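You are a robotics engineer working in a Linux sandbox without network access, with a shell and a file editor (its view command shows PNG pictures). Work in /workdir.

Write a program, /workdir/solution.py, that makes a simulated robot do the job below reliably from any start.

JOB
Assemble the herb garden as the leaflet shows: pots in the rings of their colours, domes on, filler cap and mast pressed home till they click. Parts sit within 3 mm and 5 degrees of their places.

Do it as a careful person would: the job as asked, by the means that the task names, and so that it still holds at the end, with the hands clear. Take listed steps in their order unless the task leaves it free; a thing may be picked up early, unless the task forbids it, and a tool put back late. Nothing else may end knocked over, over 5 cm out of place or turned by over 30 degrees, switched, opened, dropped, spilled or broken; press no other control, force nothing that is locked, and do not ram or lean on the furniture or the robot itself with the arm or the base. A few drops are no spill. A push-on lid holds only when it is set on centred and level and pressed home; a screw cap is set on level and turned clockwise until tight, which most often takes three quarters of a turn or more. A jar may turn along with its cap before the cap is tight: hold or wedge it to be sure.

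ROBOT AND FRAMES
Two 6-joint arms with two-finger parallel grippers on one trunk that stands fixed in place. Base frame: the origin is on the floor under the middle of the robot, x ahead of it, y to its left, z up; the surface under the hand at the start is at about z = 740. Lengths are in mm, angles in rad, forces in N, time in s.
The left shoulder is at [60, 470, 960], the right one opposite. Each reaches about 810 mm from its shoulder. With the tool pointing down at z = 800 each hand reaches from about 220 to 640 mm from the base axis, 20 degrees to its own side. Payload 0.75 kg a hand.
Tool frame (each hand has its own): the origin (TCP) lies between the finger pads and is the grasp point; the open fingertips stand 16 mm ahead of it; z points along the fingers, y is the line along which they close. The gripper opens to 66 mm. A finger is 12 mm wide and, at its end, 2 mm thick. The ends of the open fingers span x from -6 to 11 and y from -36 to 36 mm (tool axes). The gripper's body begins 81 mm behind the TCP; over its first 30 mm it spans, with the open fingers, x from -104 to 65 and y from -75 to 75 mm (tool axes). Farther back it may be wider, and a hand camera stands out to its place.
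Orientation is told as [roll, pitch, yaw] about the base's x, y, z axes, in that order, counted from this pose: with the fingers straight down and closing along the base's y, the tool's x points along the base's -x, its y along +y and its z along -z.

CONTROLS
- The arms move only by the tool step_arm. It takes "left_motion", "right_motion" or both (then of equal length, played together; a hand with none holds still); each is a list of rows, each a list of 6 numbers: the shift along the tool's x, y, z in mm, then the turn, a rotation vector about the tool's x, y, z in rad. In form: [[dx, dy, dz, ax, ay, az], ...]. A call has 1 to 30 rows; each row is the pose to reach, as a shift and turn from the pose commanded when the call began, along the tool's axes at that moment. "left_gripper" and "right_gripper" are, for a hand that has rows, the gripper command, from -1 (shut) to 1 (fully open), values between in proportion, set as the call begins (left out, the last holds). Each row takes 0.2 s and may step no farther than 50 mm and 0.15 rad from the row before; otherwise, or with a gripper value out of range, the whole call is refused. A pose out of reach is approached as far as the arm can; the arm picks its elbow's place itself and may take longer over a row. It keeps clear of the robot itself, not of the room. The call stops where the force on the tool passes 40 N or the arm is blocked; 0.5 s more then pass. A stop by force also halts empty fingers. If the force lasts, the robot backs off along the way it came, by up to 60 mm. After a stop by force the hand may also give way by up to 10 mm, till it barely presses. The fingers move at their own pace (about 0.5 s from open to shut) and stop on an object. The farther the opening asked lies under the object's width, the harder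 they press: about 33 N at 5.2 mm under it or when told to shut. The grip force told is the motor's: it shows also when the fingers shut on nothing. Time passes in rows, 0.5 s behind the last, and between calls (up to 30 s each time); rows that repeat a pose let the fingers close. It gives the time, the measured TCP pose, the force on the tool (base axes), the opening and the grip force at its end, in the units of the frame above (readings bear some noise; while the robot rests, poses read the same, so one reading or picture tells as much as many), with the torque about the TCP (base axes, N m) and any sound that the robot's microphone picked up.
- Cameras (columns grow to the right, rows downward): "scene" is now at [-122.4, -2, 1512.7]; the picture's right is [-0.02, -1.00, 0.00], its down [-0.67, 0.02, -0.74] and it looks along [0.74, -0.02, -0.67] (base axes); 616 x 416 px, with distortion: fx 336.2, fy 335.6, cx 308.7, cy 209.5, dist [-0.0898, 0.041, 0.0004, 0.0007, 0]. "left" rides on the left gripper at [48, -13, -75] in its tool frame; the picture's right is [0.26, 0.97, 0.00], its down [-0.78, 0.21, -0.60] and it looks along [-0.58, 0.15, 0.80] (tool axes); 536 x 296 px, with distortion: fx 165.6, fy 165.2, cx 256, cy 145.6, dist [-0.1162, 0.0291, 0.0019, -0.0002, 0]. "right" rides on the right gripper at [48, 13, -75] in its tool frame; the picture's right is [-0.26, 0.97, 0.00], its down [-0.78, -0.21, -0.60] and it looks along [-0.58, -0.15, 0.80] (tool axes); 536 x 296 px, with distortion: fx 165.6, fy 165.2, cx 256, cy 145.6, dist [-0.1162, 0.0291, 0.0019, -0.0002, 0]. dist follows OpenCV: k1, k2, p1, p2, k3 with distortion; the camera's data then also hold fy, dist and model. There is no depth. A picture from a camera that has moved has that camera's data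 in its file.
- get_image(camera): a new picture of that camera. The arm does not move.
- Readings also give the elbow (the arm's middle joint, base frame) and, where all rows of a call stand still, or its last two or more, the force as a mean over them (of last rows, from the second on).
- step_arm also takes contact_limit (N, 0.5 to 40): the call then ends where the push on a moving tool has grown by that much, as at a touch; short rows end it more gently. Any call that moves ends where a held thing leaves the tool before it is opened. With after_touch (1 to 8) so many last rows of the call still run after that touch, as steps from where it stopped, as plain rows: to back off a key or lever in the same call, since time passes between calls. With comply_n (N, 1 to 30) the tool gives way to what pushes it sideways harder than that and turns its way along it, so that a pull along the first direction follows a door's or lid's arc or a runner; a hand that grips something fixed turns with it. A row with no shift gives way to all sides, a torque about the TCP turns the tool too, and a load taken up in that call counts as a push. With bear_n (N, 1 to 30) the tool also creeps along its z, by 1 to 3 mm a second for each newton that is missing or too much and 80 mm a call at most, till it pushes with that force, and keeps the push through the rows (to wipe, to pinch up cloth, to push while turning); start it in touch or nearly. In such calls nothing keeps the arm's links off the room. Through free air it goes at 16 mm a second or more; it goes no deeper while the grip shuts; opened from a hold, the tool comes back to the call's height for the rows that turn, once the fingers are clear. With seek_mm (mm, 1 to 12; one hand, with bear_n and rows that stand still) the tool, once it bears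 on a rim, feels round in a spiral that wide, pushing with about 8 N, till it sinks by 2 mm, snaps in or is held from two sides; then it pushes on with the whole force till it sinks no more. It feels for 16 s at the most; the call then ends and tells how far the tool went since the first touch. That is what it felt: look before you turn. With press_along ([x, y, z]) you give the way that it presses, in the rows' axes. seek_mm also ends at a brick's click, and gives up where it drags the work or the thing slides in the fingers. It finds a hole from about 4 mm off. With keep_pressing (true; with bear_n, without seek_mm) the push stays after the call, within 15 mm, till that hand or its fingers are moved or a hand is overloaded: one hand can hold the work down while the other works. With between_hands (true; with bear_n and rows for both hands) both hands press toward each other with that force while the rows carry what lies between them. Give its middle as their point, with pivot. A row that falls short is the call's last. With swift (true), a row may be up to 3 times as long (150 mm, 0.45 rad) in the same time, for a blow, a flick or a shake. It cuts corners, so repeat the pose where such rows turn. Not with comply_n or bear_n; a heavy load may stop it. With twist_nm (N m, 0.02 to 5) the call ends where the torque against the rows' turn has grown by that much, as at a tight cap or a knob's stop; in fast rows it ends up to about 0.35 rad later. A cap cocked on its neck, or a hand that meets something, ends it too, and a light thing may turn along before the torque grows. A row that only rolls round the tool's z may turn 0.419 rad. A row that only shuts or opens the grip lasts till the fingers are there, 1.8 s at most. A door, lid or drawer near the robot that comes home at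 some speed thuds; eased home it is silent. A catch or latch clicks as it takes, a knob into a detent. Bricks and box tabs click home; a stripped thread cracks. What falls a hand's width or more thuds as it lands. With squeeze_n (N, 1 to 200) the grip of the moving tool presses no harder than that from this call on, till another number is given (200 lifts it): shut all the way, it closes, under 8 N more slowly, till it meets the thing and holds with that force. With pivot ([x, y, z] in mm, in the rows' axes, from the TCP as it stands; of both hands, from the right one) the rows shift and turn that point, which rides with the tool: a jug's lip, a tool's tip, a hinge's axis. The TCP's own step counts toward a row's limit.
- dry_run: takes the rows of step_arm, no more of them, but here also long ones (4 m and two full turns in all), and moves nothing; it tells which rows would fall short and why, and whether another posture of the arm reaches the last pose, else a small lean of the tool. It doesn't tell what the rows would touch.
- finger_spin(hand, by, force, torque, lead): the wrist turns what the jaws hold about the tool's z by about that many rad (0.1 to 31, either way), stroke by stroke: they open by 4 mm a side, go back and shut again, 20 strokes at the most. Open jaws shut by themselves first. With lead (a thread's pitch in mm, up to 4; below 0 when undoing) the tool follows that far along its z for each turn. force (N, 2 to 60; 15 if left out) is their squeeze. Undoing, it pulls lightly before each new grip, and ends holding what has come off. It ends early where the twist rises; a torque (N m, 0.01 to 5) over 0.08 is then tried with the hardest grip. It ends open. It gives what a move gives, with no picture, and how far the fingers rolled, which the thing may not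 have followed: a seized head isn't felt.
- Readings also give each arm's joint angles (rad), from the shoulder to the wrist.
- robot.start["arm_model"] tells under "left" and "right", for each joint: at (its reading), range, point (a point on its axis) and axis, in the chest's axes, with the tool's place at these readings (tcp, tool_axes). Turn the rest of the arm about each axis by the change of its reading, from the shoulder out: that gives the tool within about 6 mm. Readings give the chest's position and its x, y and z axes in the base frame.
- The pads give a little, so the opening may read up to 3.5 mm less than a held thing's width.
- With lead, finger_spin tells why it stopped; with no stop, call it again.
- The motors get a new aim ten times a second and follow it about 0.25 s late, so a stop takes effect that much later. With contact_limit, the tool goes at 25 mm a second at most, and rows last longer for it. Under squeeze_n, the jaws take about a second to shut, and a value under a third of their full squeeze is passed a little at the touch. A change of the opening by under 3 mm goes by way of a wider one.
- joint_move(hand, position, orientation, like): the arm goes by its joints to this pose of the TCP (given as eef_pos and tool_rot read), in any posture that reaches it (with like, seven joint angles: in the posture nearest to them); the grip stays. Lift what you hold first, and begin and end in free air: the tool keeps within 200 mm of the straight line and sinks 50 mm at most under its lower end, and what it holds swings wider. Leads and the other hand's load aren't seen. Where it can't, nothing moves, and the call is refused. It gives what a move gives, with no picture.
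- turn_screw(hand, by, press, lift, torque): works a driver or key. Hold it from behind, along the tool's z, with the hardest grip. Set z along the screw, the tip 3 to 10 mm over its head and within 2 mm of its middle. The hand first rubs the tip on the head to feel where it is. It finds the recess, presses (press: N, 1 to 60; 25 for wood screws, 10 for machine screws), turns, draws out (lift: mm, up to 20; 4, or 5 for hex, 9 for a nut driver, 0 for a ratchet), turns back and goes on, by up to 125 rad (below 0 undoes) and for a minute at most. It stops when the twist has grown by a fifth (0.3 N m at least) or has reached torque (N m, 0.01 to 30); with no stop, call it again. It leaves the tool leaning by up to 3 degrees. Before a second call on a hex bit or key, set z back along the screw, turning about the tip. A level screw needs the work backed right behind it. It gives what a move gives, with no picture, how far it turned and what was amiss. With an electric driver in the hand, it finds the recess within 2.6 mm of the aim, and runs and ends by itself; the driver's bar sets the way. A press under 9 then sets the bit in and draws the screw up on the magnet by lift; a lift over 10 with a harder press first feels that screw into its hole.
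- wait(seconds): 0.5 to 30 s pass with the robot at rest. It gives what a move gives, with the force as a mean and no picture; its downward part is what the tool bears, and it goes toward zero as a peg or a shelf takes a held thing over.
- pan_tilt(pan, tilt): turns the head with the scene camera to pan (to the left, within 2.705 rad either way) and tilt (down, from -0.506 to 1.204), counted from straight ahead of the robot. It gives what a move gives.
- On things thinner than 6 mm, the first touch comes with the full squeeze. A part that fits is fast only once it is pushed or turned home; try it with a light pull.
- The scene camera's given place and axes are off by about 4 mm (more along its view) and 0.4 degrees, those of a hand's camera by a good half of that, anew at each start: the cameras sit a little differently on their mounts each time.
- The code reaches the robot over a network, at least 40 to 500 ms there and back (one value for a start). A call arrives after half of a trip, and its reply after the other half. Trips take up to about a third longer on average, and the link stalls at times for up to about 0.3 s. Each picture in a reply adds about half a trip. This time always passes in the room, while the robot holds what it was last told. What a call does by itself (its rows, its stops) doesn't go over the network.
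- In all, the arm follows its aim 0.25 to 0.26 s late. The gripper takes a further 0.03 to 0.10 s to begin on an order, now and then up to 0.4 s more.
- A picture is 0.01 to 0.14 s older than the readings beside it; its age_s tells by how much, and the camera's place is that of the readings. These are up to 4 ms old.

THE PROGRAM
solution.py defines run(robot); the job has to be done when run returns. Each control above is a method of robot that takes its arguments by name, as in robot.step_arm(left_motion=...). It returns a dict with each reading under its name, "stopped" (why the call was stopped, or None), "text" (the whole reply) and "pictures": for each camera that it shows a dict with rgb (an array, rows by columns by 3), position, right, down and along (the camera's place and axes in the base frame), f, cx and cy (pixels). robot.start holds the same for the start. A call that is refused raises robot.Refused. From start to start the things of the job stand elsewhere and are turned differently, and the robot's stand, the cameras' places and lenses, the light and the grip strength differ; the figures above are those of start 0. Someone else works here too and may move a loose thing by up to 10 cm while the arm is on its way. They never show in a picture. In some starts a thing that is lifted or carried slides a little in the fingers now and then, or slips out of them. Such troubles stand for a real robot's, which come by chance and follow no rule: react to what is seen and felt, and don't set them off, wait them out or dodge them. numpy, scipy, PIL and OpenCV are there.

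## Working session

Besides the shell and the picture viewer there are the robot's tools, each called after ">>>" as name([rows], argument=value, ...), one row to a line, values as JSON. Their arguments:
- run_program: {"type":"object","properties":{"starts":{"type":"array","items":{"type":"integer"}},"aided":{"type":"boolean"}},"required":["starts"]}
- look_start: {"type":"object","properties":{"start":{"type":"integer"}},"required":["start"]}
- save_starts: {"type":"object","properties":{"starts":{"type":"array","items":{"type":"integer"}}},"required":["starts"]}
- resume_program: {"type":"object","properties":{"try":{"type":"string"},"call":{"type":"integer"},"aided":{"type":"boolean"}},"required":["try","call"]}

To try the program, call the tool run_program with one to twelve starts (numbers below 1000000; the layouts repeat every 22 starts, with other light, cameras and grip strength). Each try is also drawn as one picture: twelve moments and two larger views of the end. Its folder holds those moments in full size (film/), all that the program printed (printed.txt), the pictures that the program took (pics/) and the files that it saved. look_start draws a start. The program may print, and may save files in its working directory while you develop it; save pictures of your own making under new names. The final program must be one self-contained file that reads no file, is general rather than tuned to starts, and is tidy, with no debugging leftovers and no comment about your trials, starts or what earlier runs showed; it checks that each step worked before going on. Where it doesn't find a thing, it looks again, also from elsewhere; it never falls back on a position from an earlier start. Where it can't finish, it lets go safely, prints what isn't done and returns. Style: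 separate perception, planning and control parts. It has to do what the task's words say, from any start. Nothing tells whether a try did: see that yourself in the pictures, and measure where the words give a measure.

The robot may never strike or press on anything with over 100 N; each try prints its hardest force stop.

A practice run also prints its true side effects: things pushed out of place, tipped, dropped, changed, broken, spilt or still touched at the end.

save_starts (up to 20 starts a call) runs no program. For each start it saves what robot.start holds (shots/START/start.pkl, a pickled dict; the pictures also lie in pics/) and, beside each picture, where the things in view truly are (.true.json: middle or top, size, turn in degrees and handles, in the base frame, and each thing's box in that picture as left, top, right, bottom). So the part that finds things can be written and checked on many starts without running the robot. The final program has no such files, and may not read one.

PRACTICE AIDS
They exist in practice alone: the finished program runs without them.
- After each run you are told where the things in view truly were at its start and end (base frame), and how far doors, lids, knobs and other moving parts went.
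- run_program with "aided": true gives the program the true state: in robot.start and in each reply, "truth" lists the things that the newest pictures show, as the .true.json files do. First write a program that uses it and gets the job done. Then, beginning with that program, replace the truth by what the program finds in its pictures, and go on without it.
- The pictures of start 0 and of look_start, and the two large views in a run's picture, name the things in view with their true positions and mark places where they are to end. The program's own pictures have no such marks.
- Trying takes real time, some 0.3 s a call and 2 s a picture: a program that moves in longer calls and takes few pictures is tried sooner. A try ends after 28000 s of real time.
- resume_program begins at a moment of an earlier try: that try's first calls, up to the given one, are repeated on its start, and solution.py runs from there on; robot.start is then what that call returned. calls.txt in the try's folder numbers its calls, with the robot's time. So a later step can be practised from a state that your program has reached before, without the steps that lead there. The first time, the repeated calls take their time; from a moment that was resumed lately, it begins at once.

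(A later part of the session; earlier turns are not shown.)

```bash
cd /workdir; cat src/f_kinematics.py src/g_routes.py src/h_calibration.py src/i_choices.py
```

```text
# ======================================================================
# Planning
# ======================================================================

SHOULDER = {"left": np.array([60.0, 470.0, 960.0]), "right": np.array([60.0, -470.0, 960.0])}
UPPER_ARM = np.array([60.0, 0.0, 300.0])
FOREARM = 300.0
HAND = 200.0
FLANGE = np.array([[0.0, 0, 1], [0, 1, 0], [-1, 0, 0]])
JOINT_LOW = np.array([-3.05, -1.81, 0.035, -3.05, -1.83, -3.05])
JOINT_HIGH = np.array([3.05, 1.22, 3.10, 3.05, 2.19, 3.05])


def chain(side, q):
    """The tool's pose, and each joint's point and axis, at the joint angles q."""
    hand = 1.0 if side == "right" else -1.0
    steps = ((hand * Z, 0.0, 0 * X), (Y, 0.0, UPPER_ARM), (Y, -np.pi / 2, FOREARM * X),
             (hand * X, 0.0, 0 * X), (Y, 0.0, 0 * X), (hand * X, 0.0, HAND * X))
    place, turn, points, axes = SHOULDER[side], np.eye(3), [], []
    for angle, (axis, zero, link) in zip(q, steps):
        points.append(place)
        axes.append(turn @ axis)
        turn = turn @ rot(axis * (angle + zero))
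        place = place + turn @ link
    return pose(place, turn @ FLANGE), np.array(points), np.array(axes)


def arm_jacobian(side, q):
    tool, points, axes = chain(side, q)
    return np.vstack([np.cross(axes, tool[:3, 3] - points).T, axes.T])


def joint_angles(side, tool, near):
    """The joint angles nearest to `near` that reach the pose, or None."""
    hand = 1.0 if side == "right" else -1.0
    wrist = tool[:3, 3] - HAND * tool[:3, 2] - SHOULDER[side]
    upper, span = norm(UPPER_ARM), norm(wrist)
    if not 100 < span < upper + FOREARM:
        return None
    crook = np.arctan2(UPPER_ARM[0], UPPER_ARM[2])
    bend = np.arccos((span ** 2 - upper ** 2 - FOREARM ** 2) / (2 * upper * FOREARM))
    lean = np.arctan2(norm(wrist[:2]), wrist[2]) - np.arctan2(FOREARM * np.sin(bend), upper + FOREARM * np.cos(bend))
    heading = np.arctan2(wrist[1], wrist[0])
    m = (rot(Z * heading) @ rot(Y * (lean + bend - np.pi / 2))).T @ tool[:3, :3] @ FLANGE.T
    options = [np.array([hand * heading, lean - crook, bend + crook,
                         hand * np.arctan2(flip * m[1, 0], -flip * m[2, 0]),
                         flip * np.arccos(np.clip(m[0, 0], -1, 1)),
                         hand * np.arctan2(flip * m[0, 1], flip * m[0, 2])]) for flip in (1, -1)]
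    q = min(options, key=lambda option: norm(option - near))
    return q if (q > JOINT_LOW).all() and (q < JOINT_HIGH).all() else None


def gravity_torque(side, q, load=0.0):
    """Roughly what each joint bears (N m) of the arm's weight and of a load (N) at the tool."""
    tool, points, axes = chain(side, q)
    weights = ((2, (points[1] + points[2]) / 2, 8.0), (3, (points[2] + points[3]) / 2, 8.0),
               (6, apply(tool, (-15, 0, -115)), 7.0), (6, tool[:3, 3], load))
    torque = np.zeros(6)
    for carriers, place, newtons in weights:
        torque[:carriers] += (np.cross(place - points, -Z * newtons) * axes).sum(1)[:carriers] / 1000
    return torque


REACH = 597.0
EASY_REACH = 575.0
CRUISE_Z = TABLE_Z + 125


def bearing(side, point):
    return float(np.arctan2(*(point[:2] - SHOULDER[side][:2])[::-1]))


def stretch(side, tool):
    return norm(tool[:3, 3] - HAND * tool[:3, 2] - SHOULDER[side])


def posture(side, tool, near=np.array([0.0, 0, 1.5, 0, 1.2, 0]), spare=1.0):
    """Joint angles for the pose that keep some reserve (spare from 0 to 1) to the arm's limits, or None."""
    wrist = tool[:3, 3] - HAND * tool[:3, 2] - SHOULDER[side]
    if not 250 + 30 * spare < norm(wrist) < REACH + 7 * (1 - spare) or norm(wrist[:2]) < 170 + 30 * spare:
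        return None
    q = joint_angles(side, tool, near)
    if q is None or abs(q[4]) < 0.1 * spare or np.minimum(q - JOINT_LOW, JOINT_HIGH - q).min() < 0.03 * spare:
        return None
    return q


def drawn_in(side, tool, limit=EASY_REACH, least=0.0):
    """The pose, shifted level toward the shoulder as far as it takes to reach it."""
    wrist = tool[:3, 3] - HAND * tool[:3, 2] - SHOULDER[side]
    excess = norm(wrist[:2]) - np.sqrt(max(limit ** 2 - wrist[2] ** 2, 1.0))
    return shifted(tool, -max(excess, least) * unit(wrist * (1, 1, 0)))


def viewpoint(side, target, distance, heading, lean, spin=0.0, aim=18 * DEG):
    """A tool pose whose camera has the target in the clear, ahead of the fingers."""
    tool = leaning((0, 0, 0), heading, lean, spin)
    camera = np.array([48, 13 if side == "right" else -13, -75])
    return drawn_in(side, shifted(tool, target - apply(tool, camera + distance * (rot(-Y * aim) @ Z))))


def straight(start, goal, step=25.0):
    """The poses after the start on the straight way to the goal."""
    twist = twist_between(start, goal)
    count = int(max(1, np.ceil(norm(twist[:3]) / step), np.ceil(norm(twist[3:]) / (0.004 * step))))
    return [nudged(start, twist * k / count) for k in range(1, count + 1)]


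def follow(side, q, poses, spare=1.0):
    """The joint angles that go through the poses without a jump, or None."""
    path = []
    for tool in poses:
        following = posture(side, tool, q, spare)
        if following is None or np.abs(following - q).max() > 0.45:
            return None
        path.append(q := following)
    return path


def finger_points():
    lines = [((x0, y0, 15.6), (x1, y1, z1)) for x0, x1, z1 in ((-3, -25, -52), (3.6, 0, -48), (9.5, 21, -40))
             for y0, y1 in ((0, 5.5), (3.2, 26.5))]
    blade = np.vstack([np.linspace(a, b, 9) for a, b in lines])
    return np.vstack([blade, list(itertools.product((-20, 3, 26), (7, 26.5), (-55, -70)))])


FINGER_POINTS = finger_points()
HAND_BALLS = np.array([(x, y, -96, 17) for x in (-25, 0, 25) for y in np.linspace(-60, 60, 6)]
                      + [(48, y, -86, 19) for y in (-13, 13)]
                      + [(x, y, z, 20) for x in (-55, -85) for y in (-12, 12) for z in (-100, -130)]
                      + [(0, 0, -140, 45), (0, 0, -195, 45)], float)


def arm_balls(side, q, opening, cargo=None):
    """Rows of x, y, z and radius that cover the arm and its cargo (points in the tool frame)."""
    tool, points, _ = chain(side, q)
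    finger = FINGER_POINTS + Y * opening / 2
    dots = np.vstack([finger, finger * (1, -1, 1)] + ([] if cargo is None else [cargo]))
    links = np.vstack([np.linspace(points[1], points[2], 5)[1:], np.linspace(points[2], points[3], 6)])
    return np.vstack([np.c_[apply(tool, dots), np.zeros(len(dots))],
                      np.c_[apply(tool, HAND_BALLS[:, :3]), HAND_BALLS[:, 3]],
                      np.c_[links, np.full(len(links), 42.0)]])


def clearance(things, centres, radii=0.0):
    """How far each ball is from the posed shapes, up to 50 mm."""
    radii = np.broadcast_to(radii, len(centres))
    gap = np.full(len(centres), 50.0)
    for shape, T in things:
        local = apply(inv(T), centres)
        for solid in shape.solids:
            near = (np.maximum(solid.low - local, local - solid.high).max(1) < radii + 50).nonzero()
            gap[near] = np.minimum(gap[near], solid.distance(local[near]) - radii[near])
    return gap


class Room:
    """What an arm must keep clear of: the table, its own stand, posed shapes and the other arm."""

    def __init__(self, things, other_arm):
        self.things = things + [(STAND, np.eye(4))]
        self.other_arm = other_arm[other_arm[:, 3] > 0]

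    def gaps(self, balls):
        """The least clearance of each set of balls."""
        balls = np.asarray(balls)
        centres, radii = balls[..., :3].reshape(-1, 3), balls[..., 3].ravel()
        apart = (cdist(centres, self.other_arm[:, :3]) - self.other_arm[:, 3]).min(1) - 15
        gap = np.minimum(clearance(self.things, centres, radii), np.minimum(apart, centres[:, 2] - TABLE_Z) - radii)
        return gap.reshape(len(balls), -1).min(1)


def route(side, q, goal, room, opening, cargo=None, margin=30.0):
    """Joint angles along a way to the goal that keeps clear of the room, or None."""
    start, last = chain(side, q)[0], posture(side, goal, q, 0.5)
    if last is None:
        return None
    near = norm((goal - start)[:2, 3]) < 60
    ways = [[goal]] if near or min(start[2, 3], goal[2, 3]) > CRUISE_Z else []
    lifts = [(rise, back) for rise in (0, 40, 80, 130, 200, 280) for back in (0, 60, 140)]
    for rise, back in sorted(lifts, key=lambda lift: lift[0] + 1.5 * lift[1]):
        height = min(max(start[2, 3], goal[2, 3], 0 if near else CRUISE_Z) + rise, 1120)
        above = [drawn_in(side, shifted(T, Z * max(height - T[2, 3], 0)), REACH - 10, back) for T in (start, goal)]
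        ways += [[above[1], goal], [above[0], goal], above + [goal]]
    first_gap, last_gap = room.gaps([arm_balls(side, end, opening, cargo) for end in (q, last)])
    best, least_lack = None, 0.6
    for way in ways:
        poses = [T for a, b in zip([start] + way, way) if norm(twist_between(a, b)) > 1e-6 for T in straight(a, b)]
        path = follow(side, q, poses or [goal], 0.5)
        if path is None:
            continue
        dense = np.array([p for a, b in zip([q] + path, path) for p in ((a + b) / 2, b)])
        balls = np.array([arm_balls(side, p, opening, cargo) for p in dense])
        tips = balls[:, 0, :3]
        near_start = first_gap - 2 + 0.15 * np.linalg.norm(tips - apply(start, FINGER_POINTS[0] + Y * opening / 2), axis=1)
        near_goal = last_gap - 2 + 0.15 * np.linalg.norm(tips - tips[-1], axis=1)
        wanted = np.minimum(margin, np.minimum(near_start, near_goal))
        lack = ((wanted - room.gaps(balls)) / np.maximum(wanted, 4.0)).max()
        if lack <= 0:
            return path
        if lack < least_lack:
            best, least_lack = path, lack
    return best


class Calibration:
    """Finds both arms' joint offsets from sightings of the trough, which stands level on the table."""

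    OFFSET_SPREAD = np.array([1.2, 1.2, 1.2, 3.0, 2.0, 3.0]) * DEG
    NOISE = np.array([1.0, 1.0, 1.2, 0.3 * DEG, 0.3 * DEG, 0.3 * DEG])

    def __init__(self, trough):
        self.prior = np.r_[np.zeros(12), trough[:2, 3], yaw_of(trough)]
        self.spread = np.r_[self.OFFSET_SPREAD, self.OFFSET_SPREAD, 5.0, 5.0, 1.0 * DEG]
        self.state, self.covariance = self.prior, np.diag(self.spread ** 2)
        self.sightings = []

    def offsets(self, side, state=None):
        state = self.state if state is None else state
        return state[:6] if side == "left" else state[6:12]

    def trough(self, state=None):
        x, y, yaw = (self.state if state is None else state)[12:]
        return upright(x, y, TABLE_Z, yaw)

    def _miss(self, state, side, read_q, relative):
        tool = chain(side, read_q + self.offsets(side, state))[0]
        return twist_between(self.trough(state), tool @ relative)

    def _gains(self, function):
        return np.array([(function(self.state + step) - function(self.state)) / step.sum()
                         for step in np.diag(self.spread * 1e-3)]).T

    def expected(self, side, read_q):
        """Where the trough should appear from these joint readings."""
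        relative = inv(chain(side, read_q + self.offsets(side))[0]) @ self.trough()
        gains = self._gains(lambda state: self._miss(state, side, read_q, relative))
        covariance = gains @ self.covariance @ gains.T + np.diag((2 * self.NOISE) ** 2)
        return Fit(self.trough(), np.linalg.cholesky(covariance))

    def add(self, side, read_q, tool, fit):
        spread = np.hypot(self.NOISE, np.linalg.norm(fit.slack, axis=1))
        self.sightings.append((side, read_q, inv(tool) @ fit.T, spread))
        for _ in range(5):
            trust = [1 / noise / np.sqrt(1 + np.mean((self._miss(self.state, *seen) / noise) ** 2) / 4)
                     for *seen, noise in self.sightings]

            def misses(state):
                return np.concatenate([(state - self.prior) / self.spread]
                                      + [self._miss(state, *s[:3]) * w for s, w in zip(self.sightings, trust)])

            gains = self._gains(misses)
            self.covariance = np.linalg.inv(gains.T @ gains)
            self.state = self.state - self.covariance @ gains.T @ misses(self.state)


HOVER = 22.0


def backed(tool, distance):
    """The pose on the way in to a grip, which runs between straight down and along the fingers."""
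    return shifted(tool, distance * unit(Z - tool[:3, 2]))


def lifted(tool, height):
    return shifted(tool, Z * height)


def effort(side, poses, room, opening):
    """How awkward the poses are for the arm; infinite if one is out of reach or touches something."""
    postures = [posture(side, poses[0])]
    if postures[0] is None or follow(side, postures[0], straight(poses[0], poses[-1])) is None:
        return np.inf
    postures += [posture(side, tool, postures[0]) for tool in poses[1:]]
    if any(q is None for q in postures):
        return np.inf
    gap = room.gaps([arm_balls(side, q, opening) for q in postures]).min()
    q, wrist_bend = postures[0], min(abs(q[4]) for q in postures)
    strain = (max(max(stretch(side, tool) for tool in poses) - 540, 0) / 25) ** 2 + (max(q[1] - 1.02, 0) / 0.06) ** 2
    return np.inf if gap < 0.5 else strain + 8 * np.exp(-gap / 4) + 0.4 * (q[3] ** 2 + q[5] ** 2) + 0.1 / wrist_bend ** 2


def easiest(options, cost):
    """The least cost and the option that has it."""
    costs = [cost(option) for option in options]
    return min(costs), options[int(np.argmin(costs))]


def taking_effort(side, tool, room, opening):
    return effort(side, [tool, lifted(tool, 45), backed(tool, 20), backed(tool, 45), backed(tool, 70)], room, opening)


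def best_turn(part, seat, held, room):
    """The effort and the turn of the part with which it is best set on its seat."""
    def cost(turn):
        tool = seat @ turn @ inv(held)
        return effort(part.hand, [tool, backed(tool, 20), backed(tool, 50), lifted(tool, part.entry + HOVER)],
                      room, grip_width(part.shape, inv(held)) + 8)

    return easiest(part.turns, cost)


def best_grip(part, lies, seat, room):
    """The effort and the tool's pose in the part's frame that serve best both to take it and to set it."""
    plans = []
    for rank, grip in enumerate(part.grips):
        opening = grip_width(part.shape, grip) + 12
        taking, turn = easiest(part.turns, lambda t: taking_effort(part.hand, lies @ t @ grip, room, opening))
        plans.append((0.4 * rank + taking + best_turn(part, seat, inv(grip), room)[0], turn @ grip))
        if plans[-1][0] < 0.4 * rank + 1.0:
            break
    return min(plans, key=lambda plan: plan[0])


def best_viewpoint(side, target, distance, turn, lean, room):
    """A clear viewpoint near the one that is turned so far from the arm's own bearing."""
    def candidate(change):
        extra_turn, extra_lean, extra_distance = change
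        return viewpoint(side, target, distance + extra_distance,
                         bearing(side, target) + turn + extra_turn * DEG, lean + extra_lean * DEG)

    def cost(change):
        q = posture(side, candidate(change))
        gap = -1 if q is None else room.gaps([arm_balls(side, q, 66)])[0]
        return np.inf if gap < 12 else norm(np.divide(change, (15, 10, 20))) + max(30 - gap, 0) / 4

    least, change = easiest(list(itertools.product((0, -15, 15, -30, 30), (0, -10, 10, 20), (0, 20, 45, 80))), cost)
    return None if least == np.inf else candidate(change)


def farthest_reach(trough):
    """The most that an arm must stretch to fit a part with the trough standing there."""
    where, most = {"trough": trough}, 0.0
    for name, part in PARTS.items():
        where[name] = where[part.base] @ part.seat
        above = lifted(where[name], part.entry + HOVER)
        turns = part.turns[::max(len(part.turns) // 8, 1)]
        most = max(most, min(stretch(part.hand, above @ turn @ grip) for turn in turns for grip in part.grips[:2]))
    return most


def best_trough_place(start, things):
    """Where to draw the trough so that both arms reach all of it and it touches nothing on its way."""
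    outline = TROUGH.hull_points()

    def cost(goal):
        twist = twist_between(start, goal)
        return (max(farthest_reach(goal) - 545, 0) / 10) ** 2 + norm(twist[:3]) / 80 + (twist[5] / (15 * DEG)) ** 2

    def crowding(goal):
        way = np.vstack([apply(T, outline) for T in straight(start, goal, 40)])
        return (max(22 - clearance(things, way).min(), 0) / 4) ** 2

    goals = [upright(x, y, TABLE_Z, yaw * DEG)
             for x in range(360, 431, 14) for y in range(-50, 31, 10) for yaw in range(-114, -83, 6)]
    best, least = start, cost(start)
    for own, goal in sorted(((cost(goal), goal) for goal in goals), key=lambda pair: pair[0]):
        if own < least and own + crowding(goal) < least:
            best, least = goal, own + crowding(goal)
    return best
```

```bash
cd /workdir; cat src/m_arm.py src/n_fitting.py
```

```text
# ======================================================================
# Control
# ======================================================================

class Setback(Exception):
    """A step did not go as planned."""


class Link:
    """Calls the robot's controls and keeps the last sound that a catch made."""

    def __init__(self, robot):
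        self.robot, self.start, self.catch = robot, robot.start, None

    def __call__(self, control, **arguments):
        try:
            reply = getattr(self.robot, control)(**arguments)
        except self.robot.Refused as refusal:
            raise Setback(f"{control} was refused: {refusal}") from None
        for sound in re.findall("snap|click|pop", str(reply.get("heard"))):
            self.catch = "open" if sound == "pop" else "shut"
        return reply


class Arm:
    """Moves one tool to true poses, making up for the joints' offsets, play and softness."""

    STIFFNESS = np.array([170.0, 280.0, 280.0, 85.0, 250.0, 12.0])

    def __init__(self, link, side):
        self.link, self.side = link, side
        self.home = leaning(SHOULDER[side] + (280, 0, 70), 0, 0)
        self.offsets = np.zeros(6)
        self.trim = np.zeros((2, 6))
        self.going = np.zeros(6)
        self.strain = np.zeros(6)
        self.cargo, self.held = None, None
        self.note(link.start)
        self.command = self.read
        self.camera = HandCamera(link.start["pictures"][side], self.read, self.opening)

    @property
    def q(self):
        return self.read_q + self.offsets

    @property
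    def tool(self):
        return chain(self.side, self.q)[0]

    def note(self, reply):
        side, self.reply = self.side, reply
        self.opening = reply[side + "_opening"]
        self.read_q = np.delete(reply[side + "_joint angles"], 2)
        turn = Rotation.from_euler("xyz", reply[side + "_tool_rot"]).as_matrix()
        self.note_pose(pose(reply[side + "_eef_pos"], turn @ FINGERS_DOWN))

    def note_pose(self, read):
        """Refine the coarse joint readings by the finer reading of the tool's pose."""
        scale = np.array([1, 1, 1, 200, 200, 200.0])
        jacobian = arm_jacobian(self.side, self.read_q) * scale[:, None]
        miss = twist_between(chain(self.side, self.read_q)[0], read) * scale
        self.read_q = self.read_q + np.linalg.solve(jacobian.T @ jacobian + 100 * np.eye(6), jacobian.T @ miss)
        self.read = read

    def look(self):
        picture = self.link("get_image", camera=self.side)["pictures"][self.side]
        self.note_pose(self.camera.read_tool(picture))
        return self.camera.view(picture, self.tool, self.opening)

    def lead(self, q, going):
        """How far each joint's aim must lie ahead of it while it goes down (-1) or up (1)."""
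        torque = gravity_torque(self.side, q)
        middle = np.array([0, -5, -6, 0, 0, 0]) - torque * (0, 2.9, 0, 10, 8, 10)
        play = np.array([2.5, 12 + 1.1 * torque[1], 7.3, 2.5, 3, 3])
        return (middle + going * play) / 1000 + self.trim.mean(0) + going * (self.trim[1] - self.trim[0]) / 2

    def rows(self, path, forces):
        """The poses to command so that the joints follow the path and the tool pushes with the forces."""
        aims, before = [], self.q + self.strain
        for q, force in zip(path, np.broadcast_to(forces, (len(path), 3))):
            self.strain = arm_jacobian(self.side, q)[:3].T @ force / 1000 / self.STIFFNESS
            aim = q + self.strain
            self.going = np.clip(self.going + (aim - before) / 0.0008, -1, 1)
            aims.append(chain(self.side, aim - self.offsets + self.lead(q, self.going))[0])
            before = aim
        return aims

    def run(self, path, forces=0.0, rest=1, opening=None):
        fingers = {} if opening is None else {self.side + "_gripper": opening / 33 - 1}
        play({self: self.rows(path, forces)}, rest, **fingers)

    def learn(self, wanted):
        """Adjust the leads by what the last free move fell short of the wanted joint angles."""
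        short = np.clip(wanted - self.q, -0.03, 0.03)
        share = np.array([1 - self.going, 1 + self.going]) / 2
        self.trim += short * (0.3 + 0.7 * share) * (0.4, 0.7, 0.5, 0.15, 0.2, 0.15)

    def miss(self, goal):
        twist = twist_between(self.tool, goal)
        return norm(twist[:3]) + 60 * norm(twist[3:])

    def way_through(self, goals, step):
        poses = [T for a, b in zip([self.tool] + goals, goals) for T in straight(a, b, step)]
        path = follow(self.side, self.q, poses, 0.0)
        if path is None:
            raise Setback(f"the {self.side} arm cannot reach there")
        return path

    def glide(self, *goals, step=25.0):
        """Go straight through the goals, which may lie in touch with something."""
        self.run(self.way_through(list(goals), step))

    def steer(self, goal, step):
        """Go straight to a goal in free air."""
        path = self.way_through([goal], step)
        self.run(path)
        self.learn(path[-1])

    def press(self, depth, newtons):
        """Go straight down, push, and ease off to a light touch that cannot pull on the work."""
        path = self.way_through([lifted(self.tool, -depth)], 2.0)
        way = self.rows(path, -Z)
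        push = self.rows(path[-1:] * 6, -np.outer(np.linspace(2, newtons, 6), Z))
        play({self: way + push + push[-1:] * 3 + push[-2::-2]})
        self.strain = np.zeros(6)

    def grip(self, opening, **options):
        options[self.side + "_gripper"] = float(np.clip(opening / 33 - 1, -1, 1))
        play({self: [self.command]}, 2, **options)

    def park(self):
        self.note(self.link("joint_move", hand=self.side, position=self.home[:3, 3].tolist(), orientation=[0, 0, 0]))
        self.command = self.home


def play(aims, rest=1, **options):
    """Send each arm through its poses; all lists are equally long."""
    arms = list(aims)
    frames, before = [], [arm.command for arm in arms]
    for frame in zip(*aims.values()):
        twists = [twist_between(a, b) for a, b in zip(before, frame)]
        count = 1 + int(max(max(norm(t[:3]) / 45, norm(t[3:]) / 0.14) for t in twists))
        frames += [[nudged(a, t * (k + 1) / count) for a, t in zip(before, twists)] for k in range(count)]
        before = frame
    frames += [before] * rest
    for first in range(0, len(frames), 30):
        chunk = frames[first:first + 30]
        for k, arm in enumerate(arms):
            local = [inv(arm.command) @ frame[k] for frame in chunk]
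            options[arm.side + "_motion"] = [np.r_[T[:3, 3], rotvec(T[:3, :3])].tolist() for T in local]
        reply = arms[0].link("step_arm", **options)
        cut_short = reply["stopped"] or "out of reach" in reply["text"]
        for arm, last in zip(arms, chunk[-1]):
            arm.note(reply)
            arm.command = arm.read if cut_short else last
        if cut_short:
            raise Setback(reply["stopped"] or "a pose was out of reach")


class Fitting:
    """Sets a held part on its seat, steering by the camera of this hand or of the other one."""

    UNSURE = slack_of(2.5, 2.0, 1.5, 1.5)
    DRIFT = slack_of(0.4, 0.4, 0.25, 0.25)

    def __init__(self, layout, arm, eye):
        self.layout, self.arm, self.eye = layout, arm, eye
        self.name, self.part = arm.cargo, PARTS[arm.cargo]
        self.seat = layout.seat(self.name)
        self.slack = self.UNSURE
        self.poise = 4.0 if self.part.clicks else 1.0 if self.part.loose else 0.0

    def offset(self):
        """The part's pose, counted from its seat."""
        return inv(self.seat) @ self.arm.tool @ self.arm.held

    def height(self):
        return self.offset()[2, 3]

    def stray(self):
        return norm(self.offset()[:2, 3])

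    def tool_for(self, offset):
        return self.seat @ offset @ inv(self.arm.held)

    def measure(self, touched=False):
        arm, part = self.arm, self.part
        view, loose = self.eye.look(), slip_slack(arm.tool, arm.held)
        hand = [] if self.eye is arm else [(hand_shape(arm.opening), arm.tool)]
        base = self.layout.sight(view, part.base, 3.0, hand + [(part.shape, arm.tool @ arm.held)])
        if base is None:
            raise Setback(f"the {part.base} is not where it was")
        offset = self.offset()
        anchor = Fit(arm.tool @ arm.held)
        if self.eye is not arm:
            anchor = base.carrying(part.seat @ offset, view.depth_slack(anchor.T[:3, 3]))
        slack = Fit(anchor.T, self.slack).loosened(0.4 * loose if touched else self.DRIFT).slack
        found = self.layout.track(view, self.name, anchor, slack, loose, hand)
        if found is None:
            raise Setback(f"the {self.name} is not seen in the hand")
        fit, anchored = found
        self.seat = base.T @ part.seat if self.eye is arm else anchored @ inv(offset)
        self.slack, arm.held = fit.slack, inv(arm.tool) @ fit.T

    def line_up(self, aim):
        """Come down in steps until the part hangs straight over the aim (x and y from its seat)."""
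        for step, clear in enumerate((10, 4, 4, 4, 4, 4, 4, 4)):
            self.arm.steer(self.tool_for(pose((*aim, self.part.entry + clear))), 8)
            self.measure()
            miss = norm(self.offset()[:2, 3] - aim)
            if self.height() < self.part.entry + 8 and miss < (1.4 if self.part.loose else 0.8) + 0.1 * step:
                return
        if miss > 3:
            raise Setback(f"the {self.name} does not line up with its seat")

    def tuck_in(self):
        """Dip one corner into the hole, push it against the walls, and level the part there."""
        x, y, lip = self.part.corner
        rise = min(10.0, abs(y) / 5)
        depth = 2 + 0.4 * rise

        def tipped(height, outward, share):
            corner = np.array([x + outward * np.sign(x), y + outward * np.sign(y), lip + height])
            return self.tool_for(pose(corner, rot(share * rise / 2 * np.array([-1 / y, 1 / x, 0]))) @ pose((-x, -y, 0)))

        self.arm.glide(tipped(3, -2.2, 1), tipped(-depth, -2.2, 1), tipped(-depth, 3, 1),
                       tipped(-depth - 3, 3, 0), tipped(self.poise - lip, 0, 0), step=2.5)

    def insert(self, aim):
        """Lower the part into its seat; tells whether it went in."""
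        part = self.part
        if part.corner:
            self.tuck_in()
        else:
            if part.watch:
                self.arm.glide(self.tool_for(pose((*aim, part.entry - 11))), step=3)
                self.measure(touched=True)
                if self.height() > part.entry - 4.5:
                    return False
            self.arm.glide(self.tool_for(pose(Z * self.poise)), step=5)
        self.measure(touched=True)
        return self.height() < max(self.poise + 3.5, part.clicks * part.entry / 2)

    def centre(self):
        """Even out the play that a loose part has in its seat."""
        for _ in range(6):
            if not self.part.loose or (self.stray() < 0.9 and self.height() < self.poise + 2):
                break
            self.arm.steer(self.tool_for(pose(Z * self.poise)), 8)
            self.measure()

    def press_home(self):
        for newtons in (12, 12, 15, 15, 20, 25):
            self.arm.press(max(self.height(), 0), newtons)
            if self.arm.link.catch == "shut":
                return
            self.measure(touched=True)
            self.centre()
        raise Setback(f"the {self.name} does not click")

    def seat_part(self):
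        """Where the part does not go in, try again a little nearer to the camera or farther from it."""
        sight = unit((self.eye.tool[:3, 2] @ self.seat[:3, :3])[:2])
        for shift in (0, 0, 1.3, -1.3, 2.5, -2.5):
            self.line_up(shift * sight)
            if self.insert(shift * sight):
                self.centre()
                return self.press_home() if self.part.clicks else None
            self.arm.glide(lifted(self.arm.tool, max(self.part.entry + 5 - self.height(), 4)), step=5)
        raise Setback(f"the {self.name} does not go in")
```

```bash
cd /workdir; cat src/p_job.py dev/e7.py dev/devlib.py dev/base.py dev/sub.py dev/vf.py dev/lg.sh
```

```text
class Job:
    """The steps of the assembly."""

    def __init__(self, robot):
        self.link = Link(robot)
        self.arms = {side: Arm(self.link, side) for side in SHOULDER}
        self.layout = Layout()

    def other(self, arm):
        return self.arms["left" if arm.side == "right" else "right"]

    def room(self, arm, *without):
        other = self.other(arm)
        things = self.layout.things(*without) + [(hand_shape(other.opening), other.tool)]
        if other.cargo:
            things.append((SHAPES[other.cargo], other.tool @ other.held))
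        return Room(things, arm_balls(other.side, other.q, other.opening))

    def travel(self, arm, goal, opening=None):
        cargo = apply(arm.held, SHAPES[arm.cargo].hull_points()) if arm.cargo else None
        path = goal is not None and route(arm.side, arm.q, goal, self.room(arm), max(arm.opening, opening or 0), cargo)
        if not path:
            raise Setback(f"no clear way for the {arm.side} arm")
        arm.run(path, opening=opening)
        arm.learn(path[-1])

    def go_home(self, arm):
        """Clear the scene camera's view; a held part stays upright."""
        if norm((arm.tool - arm.home)[:3, 3]) < 40:
            return
        if arm.cargo:
            turn = rot(-Z * bearing(arm.side, arm.tool[:3, 3]))
            self.travel(arm, pose(arm.home[:3, 3] + (90, 0, -40), turn @ arm.tool[:3, :3]))
        else:
            self.travel(arm, arm.home, opening=66)

    # ---- calibration

    def calibrate(self):
        calibration = Calibration(self.layout.where["trough"])
        middle = apply(self.layout.where["trough"], (0, 0, 50))
        for arm in self.arms.values():
            for turn, lean, spin in ((0, 25, 0), (-25, 35, -35), (25, 35, 35), (10, 15, -40), (-10, 15, 40)):
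                heading = bearing(arm.side, middle) + turn * DEG
                self.travel(arm, viewpoint(arm.side, middle, 240, heading, lean * DEG, spin * DEG))
                view = arm.look()
                fit = self.layout.fit(view, "trough", calibration.expected(arm.side, arm.read_q))
                if fit.support > 0.62:
                    calibration.add(arm.side, arm.read_q, view.tool, fit)
                for each in self.arms.values():
                    each.offsets = calibration.offsets(each.side)
            self.go_home(arm)
        self.layout.put("trough", calibration.trough())

    # ---- taking a part

    def close_in(self, arm, name, grip):
        """Bring the open fingers round a thing, steering by the hand's camera; gives its pose."""
        opening = min(grip_width(SHAPES[name], grip) + 24, 66)
        self.travel(arm, backed(self.layout.where[name] @ grip, 70), opening=opening)
        doubt = 7.0
        for distance in (22, 0, 0, 0, 0):
            fit = self.layout.sight(arm.look(), name, doubt)
            if fit is None or not fit.count:
                raise Setback(f"the {name} is not where it was")
            self.layout.correct(name, fit.T)
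            goal, doubt = backed(fit.T @ grip, distance), 1.5
            if arm.miss(goal) < 2.2:
                break
            arm.steer(goal, 15)
        return fit.T

    def take(self, name):
        """Grip the part and lift it."""
        part, arm = PARTS[name], self.arms[PARTS[name].hand]
        cost, grip = best_grip(part, self.layout.where[name], self.layout.seat(name), self.room(arm, name))
        if cost == np.inf:
            raise Setback(f"no way to hold the {name}")
        lies = self.close_in(arm, name, grip)
        held = squared(inv(arm.tool) @ lies, grip)
        arm.grip(0)
        if abs(arm.opening + 0.5 - grip_width(part.shape, grip)) > 5:
            raise Setback(f"the fingers did not close on the {name}")
        del self.layout.where[name]
        arm.cargo, arm.held = name, held
        arm.glide(lifted(arm.tool, 45), step=10)
        self.check_hold(arm)

    def check_hold(self, arm):
        """Find the held part again, in case it has moved in the fingers."""
        view, loose = arm.look(), slip_slack(arm.tool, arm.held)
        found = self.layout.track(view, arm.cargo, Fit(arm.tool @ arm.held), 0.4 * loose, loose)
        if found is not None:
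            arm.held = inv(arm.tool) @ found[0].T

    # ---- fitting a part

    def carry_over(self, arm):
        """Bring the held part above its seat, and a camera to where it sees both."""
        name, part = arm.cargo, PARTS[arm.cargo]
        seat = self.layout.seat(name)
        arm.held = arm.held @ inv(best_turn(part, seat, arm.held, self.room(arm))[1])
        self.travel(arm, lifted(seat, part.entry + HOVER) @ inv(arm.held))
        eye = self.other(arm) if part.watch else arm
        fitting = Fitting(self.layout, arm, eye)
        if part.watch:
            self.check_hold(arm)
            target = apply(seat, part.watch[0])
            for turn, lean in part.watch[1:]:
                self.travel(eye, best_viewpoint(eye.side, target, 200, turn * DEG, lean * DEG, self.room(eye)))
                fitting.measure()
        else:
            fitting.measure()
        return fitting

    def let_go(self, arm):
        name = arm.cargo
        self.layout.where[name] = arm.tool @ arm.held
        arm.cargo = None
        arm.grip(arm.opening + 12)
        arm.glide(backed(arm.tool, 45), step=12)

    def check_seated(self, name, eye):
        part, view = PARTS[name], eye.look()
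        self.layout.where[name] = self.layout.seat(name)
        hand = [(hand_shape(arm.opening), arm.tool) for arm in self.arms.values() if arm is not eye]
        base = self.layout.sight(view, part.base, 3.0, hand)
        found = base and self.layout.track(view, name, base.carrying(part.seat, 0.2 * self.layout.PLAY),
                                           slack_of(1.5, 1.5, 1.5, 1.5), slack_of(4, 4, 6, 4), hand)
        if found is None:
            raise Setback(f"the {name} is not seen on its seat")
        self.last = offset = inv(found[1]) @ found[0].T
        if norm(offset[:3, 3]) > 3.5 or tilt_of(offset) > 4 * DEG:
            self.layout.where[name] = self.layout.seat(name) @ offset
            raise Setback(f"the {name} sits askew")
        self.layout.fitted.append(name)

    def fit_part(self, name):
        arm = self.arms[PARTS[name].hand]
        if arm.cargo is None:
            self.take(name)
        fitting = self.carry_over(arm)
        if PARTS[name].clicks:
            self.link.catch = None
        fitting.seat_part()
        self.let_go(arm)
        self.check_seated(name, fitting.eye)

    def recover(self):
        """After a setback: take the hands out of the way, with what they still hold."""
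        for arm in self.arms.values():
            if arm.cargo and arm.opening < grip_width(SHAPES[arm.cargo], inv(arm.held)) / 2:
                arm.cargo = None
            if norm((arm.tool - arm.home)[:3, 3]) > 40:
                if arm.cargo:
                    arm.glide(drawn_in(arm.side, lifted(arm.tool, PARTS[arm.cargo].entry + 10)), step=8)
                else:
                    arm.grip(arm.opening + 12)
                    arm.glide(backed(arm.tool, 45), step=12)
        for arm in self.arms.values():
            self.go_home(arm)

    # ---- the trough

    def draw_trough_near(self):
        start = self.layout.where["trough"]
        goal = best_trough_place(start, self.layout.things("trough", *self.layout.fitted))
        grips = {}
        for arm, sign in zip(self.arms.values(), (-1, 1)):
            room = self.room(arm, "trough")
            options = [grip for y in (-25, -40, -10) for grip in grips_at((133.5 * sign, y, 61), (15, 25, 35, 45), np.pi / 2)]
            grips[arm] = easiest(options, lambda g: sum(taking_effort(arm.side, T @ g, room, 34) for T in (start, goal)))[1]
            self.close_in(arm, "trough", grips[arm])
        for arm in grips:
            arm.grip(0)
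        start = self.layout.where["trough"]
        way = straight(start, goal, 8)
        pull = 8 * unit((goal - start)[:3, 3])
        holds = {arm: inv(start) @ arm.tool for arm in grips}
        play({arm: arm.rows(follow(arm.side, arm.q, [T @ hold for T in way]), pull) for arm, hold in holds.items()})
        play({arm: arm.rows([arm.q], 0 * pull) for arm in grips})
        ends = [arm.tool @ inv(hold) for arm, hold in holds.items()]
        self.layout.put("trough", levelled(sum(ends) / 2, TABLE_Z))
        for arm in grips:
            arm.grip(30)
        for arm in grips:
            arm.glide(backed(arm.tool, 70), step=15)
        fit = self.layout.sight(arm.look(), "trough", 5)
        if fit is None:
            raise Setback("the trough did not follow the hands")
        self.layout.correct("trough", fit.T)
RESUME = None
STEPS = ['float', 'drag', 'deck', 'cap', 'green pot', 'yellow pot', 'purple pot', 'green dome', 'yellow dome', 'purple dome', 'mast', 'lamp']
def truth_survey(job):
    truth = job.link.robot.get_image(camera='scene')['truth']; L = job.layout; held = [a.cargo for a in job.arms.values()]
    for t in truth:
        if t['tilt'] > 10: say('tilted', t['name'], t['centre'], t['tilt'])
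    for n, T in truth_poses(truth).items():
        if n not in L.fitted and n not in held and not (n.endswith('dome') and (n in L.where or L.fitted)) and T[2, 3] < 750:
            if n != 'trough' or n not in L.where or norm(T - L.where[n]) > 12: L.put(n, T)
    domes = [upright(*t['centre'][:2]) for t in truth if t['name'] == 'seedling dome' and t['foot_top_z'][0] < 745]
    for n in [c + ' dome' for c in RING_XY]:
        others = [T for m, T in L.where.items() if m.endswith('dome') and m != n]
        free = [T for T in domes if all(norm(T[:3, 3] - o[:3, 3]) > 20 for o in others)]
        if n not in L.fitted and n not in held and free: L.put(n, min(free, key=lambda T: norm(T - L.where.get(n, T))))
def explore(robot):
    if RESUME:
        job = load_state(robot, '/workdir/runs/%s/state_%s.pkl' % (RESUME[0], RESUME[1].replace(' ', '_'))); steps = STEPS[STEPS.index(RESUME[1]):]
    else:
        job = Job(robot); steps = STEPS
        for a in job.arms.values(): a.park()
        robot.pan_tilt(pan=0.0, tilt=0.8)
        for k in range(3):
            truth_survey(job); TAG[0] = 'cal'; T0 = job.layout.where['trough']; job.calibrate(); truth_survey(job)
            if norm(job.layout.where['trough'] - T0) < 15: break
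            say('trough moved')
    for name in steps:
        for attempt in range(3):
            TAG[0] = name; truth_survey(job); save_state(job, name + str(attempt or ''))
            try:
                if name == 'drag': job.draw_trough_near(); print(job.layout.where['trough'][:2, 3], yaw_of(job.layout.where['trough']) / DEG)
                else: job.fit_part(name)
                print(fits())
                for a in job.arms.values(): job.go_home(a)
                print(report(job).get(name)); break
            except Setback as e:
                print('SETBACK', e, fits()); say(name, ':', str(e)[:150]); job.recover()
        else: return
    print(report(job))


# ---- development aids ----
import pickle, time, traceback, sys
np.set_printoptions(precision=2, suppress=True, linewidth=200)
VIEWS, CALLS, TAG = [], [], ['']
say = print
LOG = []
def print(*a, **k): LOG.append(' '.join(' '.join(str(x) for x in a).split()))
class Logged:
    def __init__(s, r): s.r = r; s.start = r.start; s.Refused = r.Refused
    def __getattr__(s, name):
        def call(**k):
            o = getattr(s.r, name)(**k)
            CALLS.append(dict(name=name, args=k, tag=TAG[0], out={a: b for a, b in o.items() if a != 'pictures'}))
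            if name == 'get_image' and k['camera'] == 'scene':
                VIEWS.append(dict(hand='scene', pic=o['pictures']['scene'], tag=TAG[0], truth=o.get('truth'), call=len(CALLS)))
            if name == 'get_image': s.last_image = o
            if name not in ('get_image',):
                ex = [l for l in o['text'].split('\n') if l.strip() and not l.startswith(('left_', 'right_', 'chest', 'head', 'time_s', 'truth', 'left joints', 'right joints'))]
                if ex or o.get('stopped'): print('   [%d %s]' % (CALL0[0] + len(CALLS), name), str(ex)[:200])
            return o
        return call
_look = Arm.look
def look(self):
    v = _look(self); o = self.link.robot.last_image
    VIEWS.append(dict(hand=self.side, pic=o['pictures'][self.side], tool=v.tool, read_q=self.read_q.copy(), mount=self.camera.mount, opening=self.opening, tag=TAG[0], truth=o.get('truth'), call=len(CALLS)))
    return v
Arm.look = look
def dump(extra=None):
    open('log.txt', 'w').write('\n'.join(LOG) + '\n')
    pickle.dump(dict(views=VIEWS, calls=CALLS, extra=extra), open('log.pkl', 'wb'))
NAMES = {'herb trough': 'trough', 'pot deck': 'deck', 'grow lamp': 'lamp', 'lamp mast': 'mast', 'mast holder': 'holder', 'float gauge': 'float', 'filler cap': 'cap', 'basil pot': 'green pot', 'thyme pot': 'yellow pot', 'sage pot': 'purple pot', 'seedling dome': 'dome'}
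def truth_poses(truth):
    out = {}; k = 0
    for t in truth:
        n = NAMES.get(t['name'])
        if n is None: continue
        if n == 'dome': n = list(RING_XY)[k] + ' dome'; k += 1
        T = upright(t['centre'][0], t['centre'][1], t['foot_top_z'][0], t['yaw'] * DEG)
        out[n] = T @ pose((0, -18.5, 0)) if n == 'trough' else T
    return out
def deg(t): return np.r_[t[:3], t[3:] / DEG]

def wrap_print(cls, name, fn):
    old = getattr(cls, name)
    def new(self, *a, **k):
        r = old(self, *a, **k); fn(self, r, *a, **k); return r
    setattr(cls, name, new)
FITS = []
_locate = locate
def locate(views, shape, prior):
    f = _locate(views, shape, prior); n = [k for k, s in SHAPES.items() if s is shape]
    if n and VIEWS:
        VIEWS[-1].setdefault('fits', []).append((n[0], f.T, f.support, f.count, prior.T)); FITS.append('%s %.2f/%d' % (n[0], f.support, f.count))
    return f
def fits():
    s = ' | '.join(FITS); FITS.clear(); return s
def _m(self, r, **k):
    rel = self.offset(); arm = self.arm
    print('  v%d off' % (len(VIEWS) - 1), rel[:3, 3], 'rot', np.array([rel[0, 2], rel[1, 2], wrap(yaw_of(rel), 2 * np.pi / len(self.part.turns))]) / DEG, 'F', arm.reply[arm.side + '_contact_force'], fits(), true_offset(arm.link.robot.last_image.get('truth'), self.name))
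def true_offset(truth, name):
    if not truth: return ''
    key = 'seedling dome' if 'dome' in name else [k for k, v in NAMES.items() if v == name][0]
    W = truth_poses(truth); ts = [t for t in truth if t['name'] == key]
    if 'trough' not in W or not ts: return ''
    S = W['trough']; chainl = []; n = name
    while n != 'trough': chainl.append(n); n = PARTS[n].base
    for n in chainl[::-1]: S = S @ PARTS[n].seat
    t = min(ts, key=lambda t: norm(t['centre'] - S[:3, 3]))
    return 'TRUE %s tilt %s' % (apply(inv(S), t['centre']) - Z * t['size'][2] / 2, t['tilt'])
wrap_print(Fitting, 'measure', _m)
wrap_print(Job, 'close_in', lambda self, r, arm, name, grip: print('  v%d close_in' % (len(VIEWS) - 1), name, deg(twist_between(r @ grip, arm.tool)), 'lean %.0f' % (np.arccos(-arm.tool[2, 2]) / DEG), fits()))
wrap_print(Job, 'check_hold', lambda self, r, arm: print('  v%d holds' % (len(VIEWS) - 1), arm.cargo, 'opening', arm.opening, 'tilt %.1f' % (tilt_of(arm.tool @ arm.held) / DEG), fits()))
wrap_print(Job, 'calibrate', lambda self, r: print('cal', [a.offsets / DEG for a in self.arms.values()], fits()))
wrap_print(Job, 'check_seated', lambda self, r, name, eye: print('  v%d seated' % (len(VIEWS) - 1), deg(twist_between(np.eye(4), self.last)), fits()))
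def report(job):
    o = job.link.robot.get_image(camera='scene')
    if not o.get('truth'): return ''
    return {n: true_offset(o['truth'], n) for n in job.layout.fitted}
STATES = {}
CALL0 = [0]
def save_state(job, key):
    d = dict(layout=job.layout.__dict__, arms={s: {k: v for k, v in a.__dict__.items() if k not in ('link', 'camera', 'reply')} for s, a in job.arms.items()},
             cams={s: {k: v for k, v in a.camera.__dict__.items() if k != 'masks'} for s, a in job.arms.items()}, call=CALL0[0] + len(CALLS),
             rest={k: v for k, v in job.__dict__.items() if k not in ('link', 'arms', 'layout')})
    open('state_%s.pkl' % key.replace(' ', '_'), 'wb').write(pickle.dumps(d)); print('== %s: call %d, t=%.0f' % (key, d['call'], max(c['out'].get('time_s', 0) for c in CALLS[-3:])))
def load_state(robot, path):
    d = pickle.load(open(path, 'rb')); job = Job.__new__(Job); job.link = Link(robot); job.layout = Layout(); job.layout.__dict__.update(d['layout']); job.arms = {}; job.__dict__.update(d['rest']); CALL0[0] = d['call']
    for s in d['arms']:
        a = job.arms[s] = Arm.__new__(Arm); a.__dict__.update(d['arms'][s]); a.link = job.link; a.__dict__.pop('clicked', 0); a.camera = HandCamera.__new__(HandCamera); a.camera.__dict__.update(d['cams'][s]); a.camera.masks = {}; a.reply = {}
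    return job
def run(robot):
    robot = Logged(robot)
    try: explore(robot)
    except Exception: print(traceback.format_exc()); say('CRASH', traceback.format_exc()[-200:])
    dump()
import sys,glob,pickle,json
for f in sorted(glob.glob('/workdir/src/[a-y]_*.py')): exec(compile(open(f).read(),f,'exec'))
np.set_printoptions(precision=2,suppress=True,linewidth=200)
def draw(view,items,scale=3,crop=True,rot180=False,pad=15,size=None):
    im=cv2.resize(view.rgb.astype(np.uint8),None,fx=scale,fy=scale,interpolation=cv2.INTER_CUBIC)[:,:,::-1].copy()
    allp=[]
    for shape,T in items:
        o=Outline(view,shape,T)
        if not len(o): continue
        d,c=o.match(1.5)
        for p,dd,cc in zip(o.pixels,d,c):
            cv2.circle(im,tuple(np.rint((p+0.5)*scale-0.5).astype(int)),1,(0,255,0) if cc>0.15 and abs(dd)<0.9 else (0,0,255),-1)
        allp.append(o.pixels)
    if crop and allp:
        a=np.vstack(allp); lo=((a.min(0)-pad).clip(0)*scale).astype(int); hi=((a.max(0)+pad)*scale).astype(int)
        im=im[lo[1]:hi[1],lo[0]:hi[0]]
    if rot180: im=im[::-1,::-1].copy()
    return im
def montage(ims,cols,out='/workdir/m.png',cell=(400,300),labels=None):
    w,h=cell; M=np.zeros((h*((len(ims)+cols-1)//cols),w*cols,3),np.uint8)
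    for k,i in enumerate(ims):
        s=min(w/i.shape[1],h/i.shape[0]); i=cv2.resize(i,(max(1,int(i.shape[1]*s)),max(1,int(i.shape[0]*s))),interpolation=cv2.INTER_AREA if s<1 else cv2.INTER_LINEAR)
        if labels: cv2.putText(i,str(labels[k]),(2,12),0,0.45,(0,255,255),1)
        M[k//cols*h:k//cols*h+i.shape[0],k%cols*w:k%cols*w+i.shape[1]]=i
    cv2.imwrite(out,M)
R0=np.diag([-1.,1,-1])
def rotm(rpy): return Rotation.from_euler('xyz',rpy).as_matrix()@R0
_cams={}
def handcam(start,h):
    if (start,h) not in _cams:
        d=pickle.load(open(f'/workdir/shots/{start}/start.pkl','rb'))
        _cams[start,h]=HandCamera(d['pictures'][h],pose(d[h+'_eef_pos'],rotm(d[h+'_tool_rot'])),d[h+'_opening'])
    return _cams[start,h]
def load(run,start=''):
    p=glob.glob(f'/workdir/runs/{run:03d}_start{start}'+('' if start!='' else '*'))[0]; start=int(p.split('start')[1]); out=[]
    for e in pickle.load(open(p+'/log.pkl','rb')):
        c=handcam(start,e['hand']); v=c.view(e['pic'],c.read_tool(e['pic']),e['read'][e['hand']+'_opening']); v.e=e; v.start=start; out.append(v)
    return out
def things(start):
    T={}
    for c in ['scene','left','right']:
        for t in json.load(open(f'/workdir/shots/{start}/pics/000_{c}.true.json'))['things']: T[(t['name'],tuple(t['centre']))]=t
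    return list(T.values())
OFF={'herb trough':(0,-18.5),'grow lamp':(0,0)}
def tpose(t):
    T=upright(t['centre'][0],t['centre'][1],t['foot_top_z'][0],t['yaw']*DEG)
    return T@pose((*OFF.get(t['name'],(0,0)),0))
def true(start,name,i=0): return tpose([t for t in things(start) if t['name']==name][i])
NAMES = {'herb trough': 'trough', 'pot deck': 'deck', 'grow lamp': 'lamp', 'lamp mast': 'mast', 'mast holder': 'holder', 'float gauge': 'float', 'filler cap': 'cap', 'basil pot': 'green pot', 'thyme pot': 'yellow pot', 'sage pot': 'purple pot', 'seedling dome': 'dome'}
def tposes(truth):
    out={}; k=0
    for t in truth or []:
        n=NAMES.get(t['name'])
        if n is None: continue
        if n=='dome': n=list(RING_XY)[k]+' dome'; k+=1
        out[n]=tpose(t)
    return out
def deg(t): return np.r_[t[:3],t[3:]/DEG]
def views(run,start):
    L=pickle.load(open(f'/workdir/runs/{run:03d}_start{start}/log.pkl','rb')); out=[]; cams={}
    for e in L['views']:
        if e['hand']=='scene': v=View(e['pic'])
        else:
            h=e['hand']
            if h not in cams:
                c=HandCamera.__new__(HandCamera); c.mount=e['mount']; w=View(e['pic'],pose(rotation=rot(X*np.pi))); c.size=w.rgb.shape[1::-1]
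                px=np.stack(np.meshgrid(*(np.arange(0.5,n,2) for n in c.size)),-1); c.rays=apply(c.mount@w.camera,w.on_plane(px,-200)); c.masks={}; cams[h]=c
            v=cams[h].view(e['pic'],e['tool'],e['opening'])
        v.e=e; v.tag=e['tag']; v.hand=e['hand']; v.W=tposes(e['truth']); v.start=start; out.append(v)
    return out
def crop(v,p,r,scale=4):
    c=v.project(np.array(p,float)); k=max(8,int(r*v.focal[0]/norm(v.eye-p))); x,y=np.rint(c).astype(int)
    im=np.pad(v.rgb.astype(np.uint8),((400,400),(400,400),(0,0)))[np.clip(y,-200,500)+400-k:np.clip(y,-200,500)+400+k,np.clip(x,-200,700)+400-k:np.clip(x,-200,700)+400+k,::-1]
    im=cv2.resize(im,None,fx=scale,fy=scale,interpolation=cv2.INTER_CUBIC)
    return im if v.hand=='scene' else im[::-1,::-1].copy()
def sub(f,a,b):
    f='/workdir/src/'+f if '/' not in f else f
    s=open(f).read(); assert s.count(a)==1,(f,a,s.count(a)); open(f,'w').write(s.replace(a,b))
def between(f,a,b,new):
    """replace from the start of a up to (not including) b; b=None: to the end"""
    f='/workdir/src/'+f if '/' not in f else f
    s=open(f).read(); assert s.count(a)==1,(f,a,s.count(a)); i=s.index(a); j=len(s) if b is None else s.index(b,i+1); open(f,'w').write(s[:i]+new+s[j:])
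# vf.py run start idx... [crop-part] : draws the last fit of each thing in those views
from base import *
run,start=int(sys.argv[1]),int(sys.argv[2]); V=views(run,start); ims=[];lab=[]
idx=[int(a) for a in sys.argv[3:] if a.lstrip('-').isdigit()]; opt=[a for a in sys.argv[3:] if not a.lstrip('-').isdigit()]
for i in idx:
    v=V[i]; last={}
    for n,T,s,c,p in v.e.get('fits',[]): last[n]=T
    items=[(SHAPES[n],T) for n,T in last.items() if not opt or opt[0]=='all' or n in opt[0].split(',')]
    ims.append(draw(v,items,scale=5,rot180=False,crop=bool(opt) and opt[0]!='all')); lab.append(f'{i} {v.hand}')
    if 'raw' in opt:
        o=[Outline(v,s,T).pixels for s,T in items]; a=np.vstack(o); lo=((a.min(0)-15).clip(0)*5).astype(int); hi=((a.max(0)+15)*5).astype(int)
        ims.append(cv2.resize((255*(v.rgb/255)**0.6).astype(np.uint8),None,fx=5,fy=5,interpolation=cv2.INTER_CUBIC)[lo[1]:hi[1],lo[0]:hi[0],::-1].copy()); lab.append('raw')
n=len(ims); cols=1 if n==1 else 2 if n<=6 else 3 if n<=9 else 4
montage(ims,cols,cell=(1600//cols,int(1600//cols*0.62)),labels=lab)
#!/bin/bash
# lg.sh run start [from-pattern] [lines]
f=/workdir/runs/$(printf %03d $1)_start$2/log.txt
if [ -n "$3" ]; then grep -A${4:-15} -- "$3" $f | cut -c1-210; else cut -c1-210 $f; fi
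```

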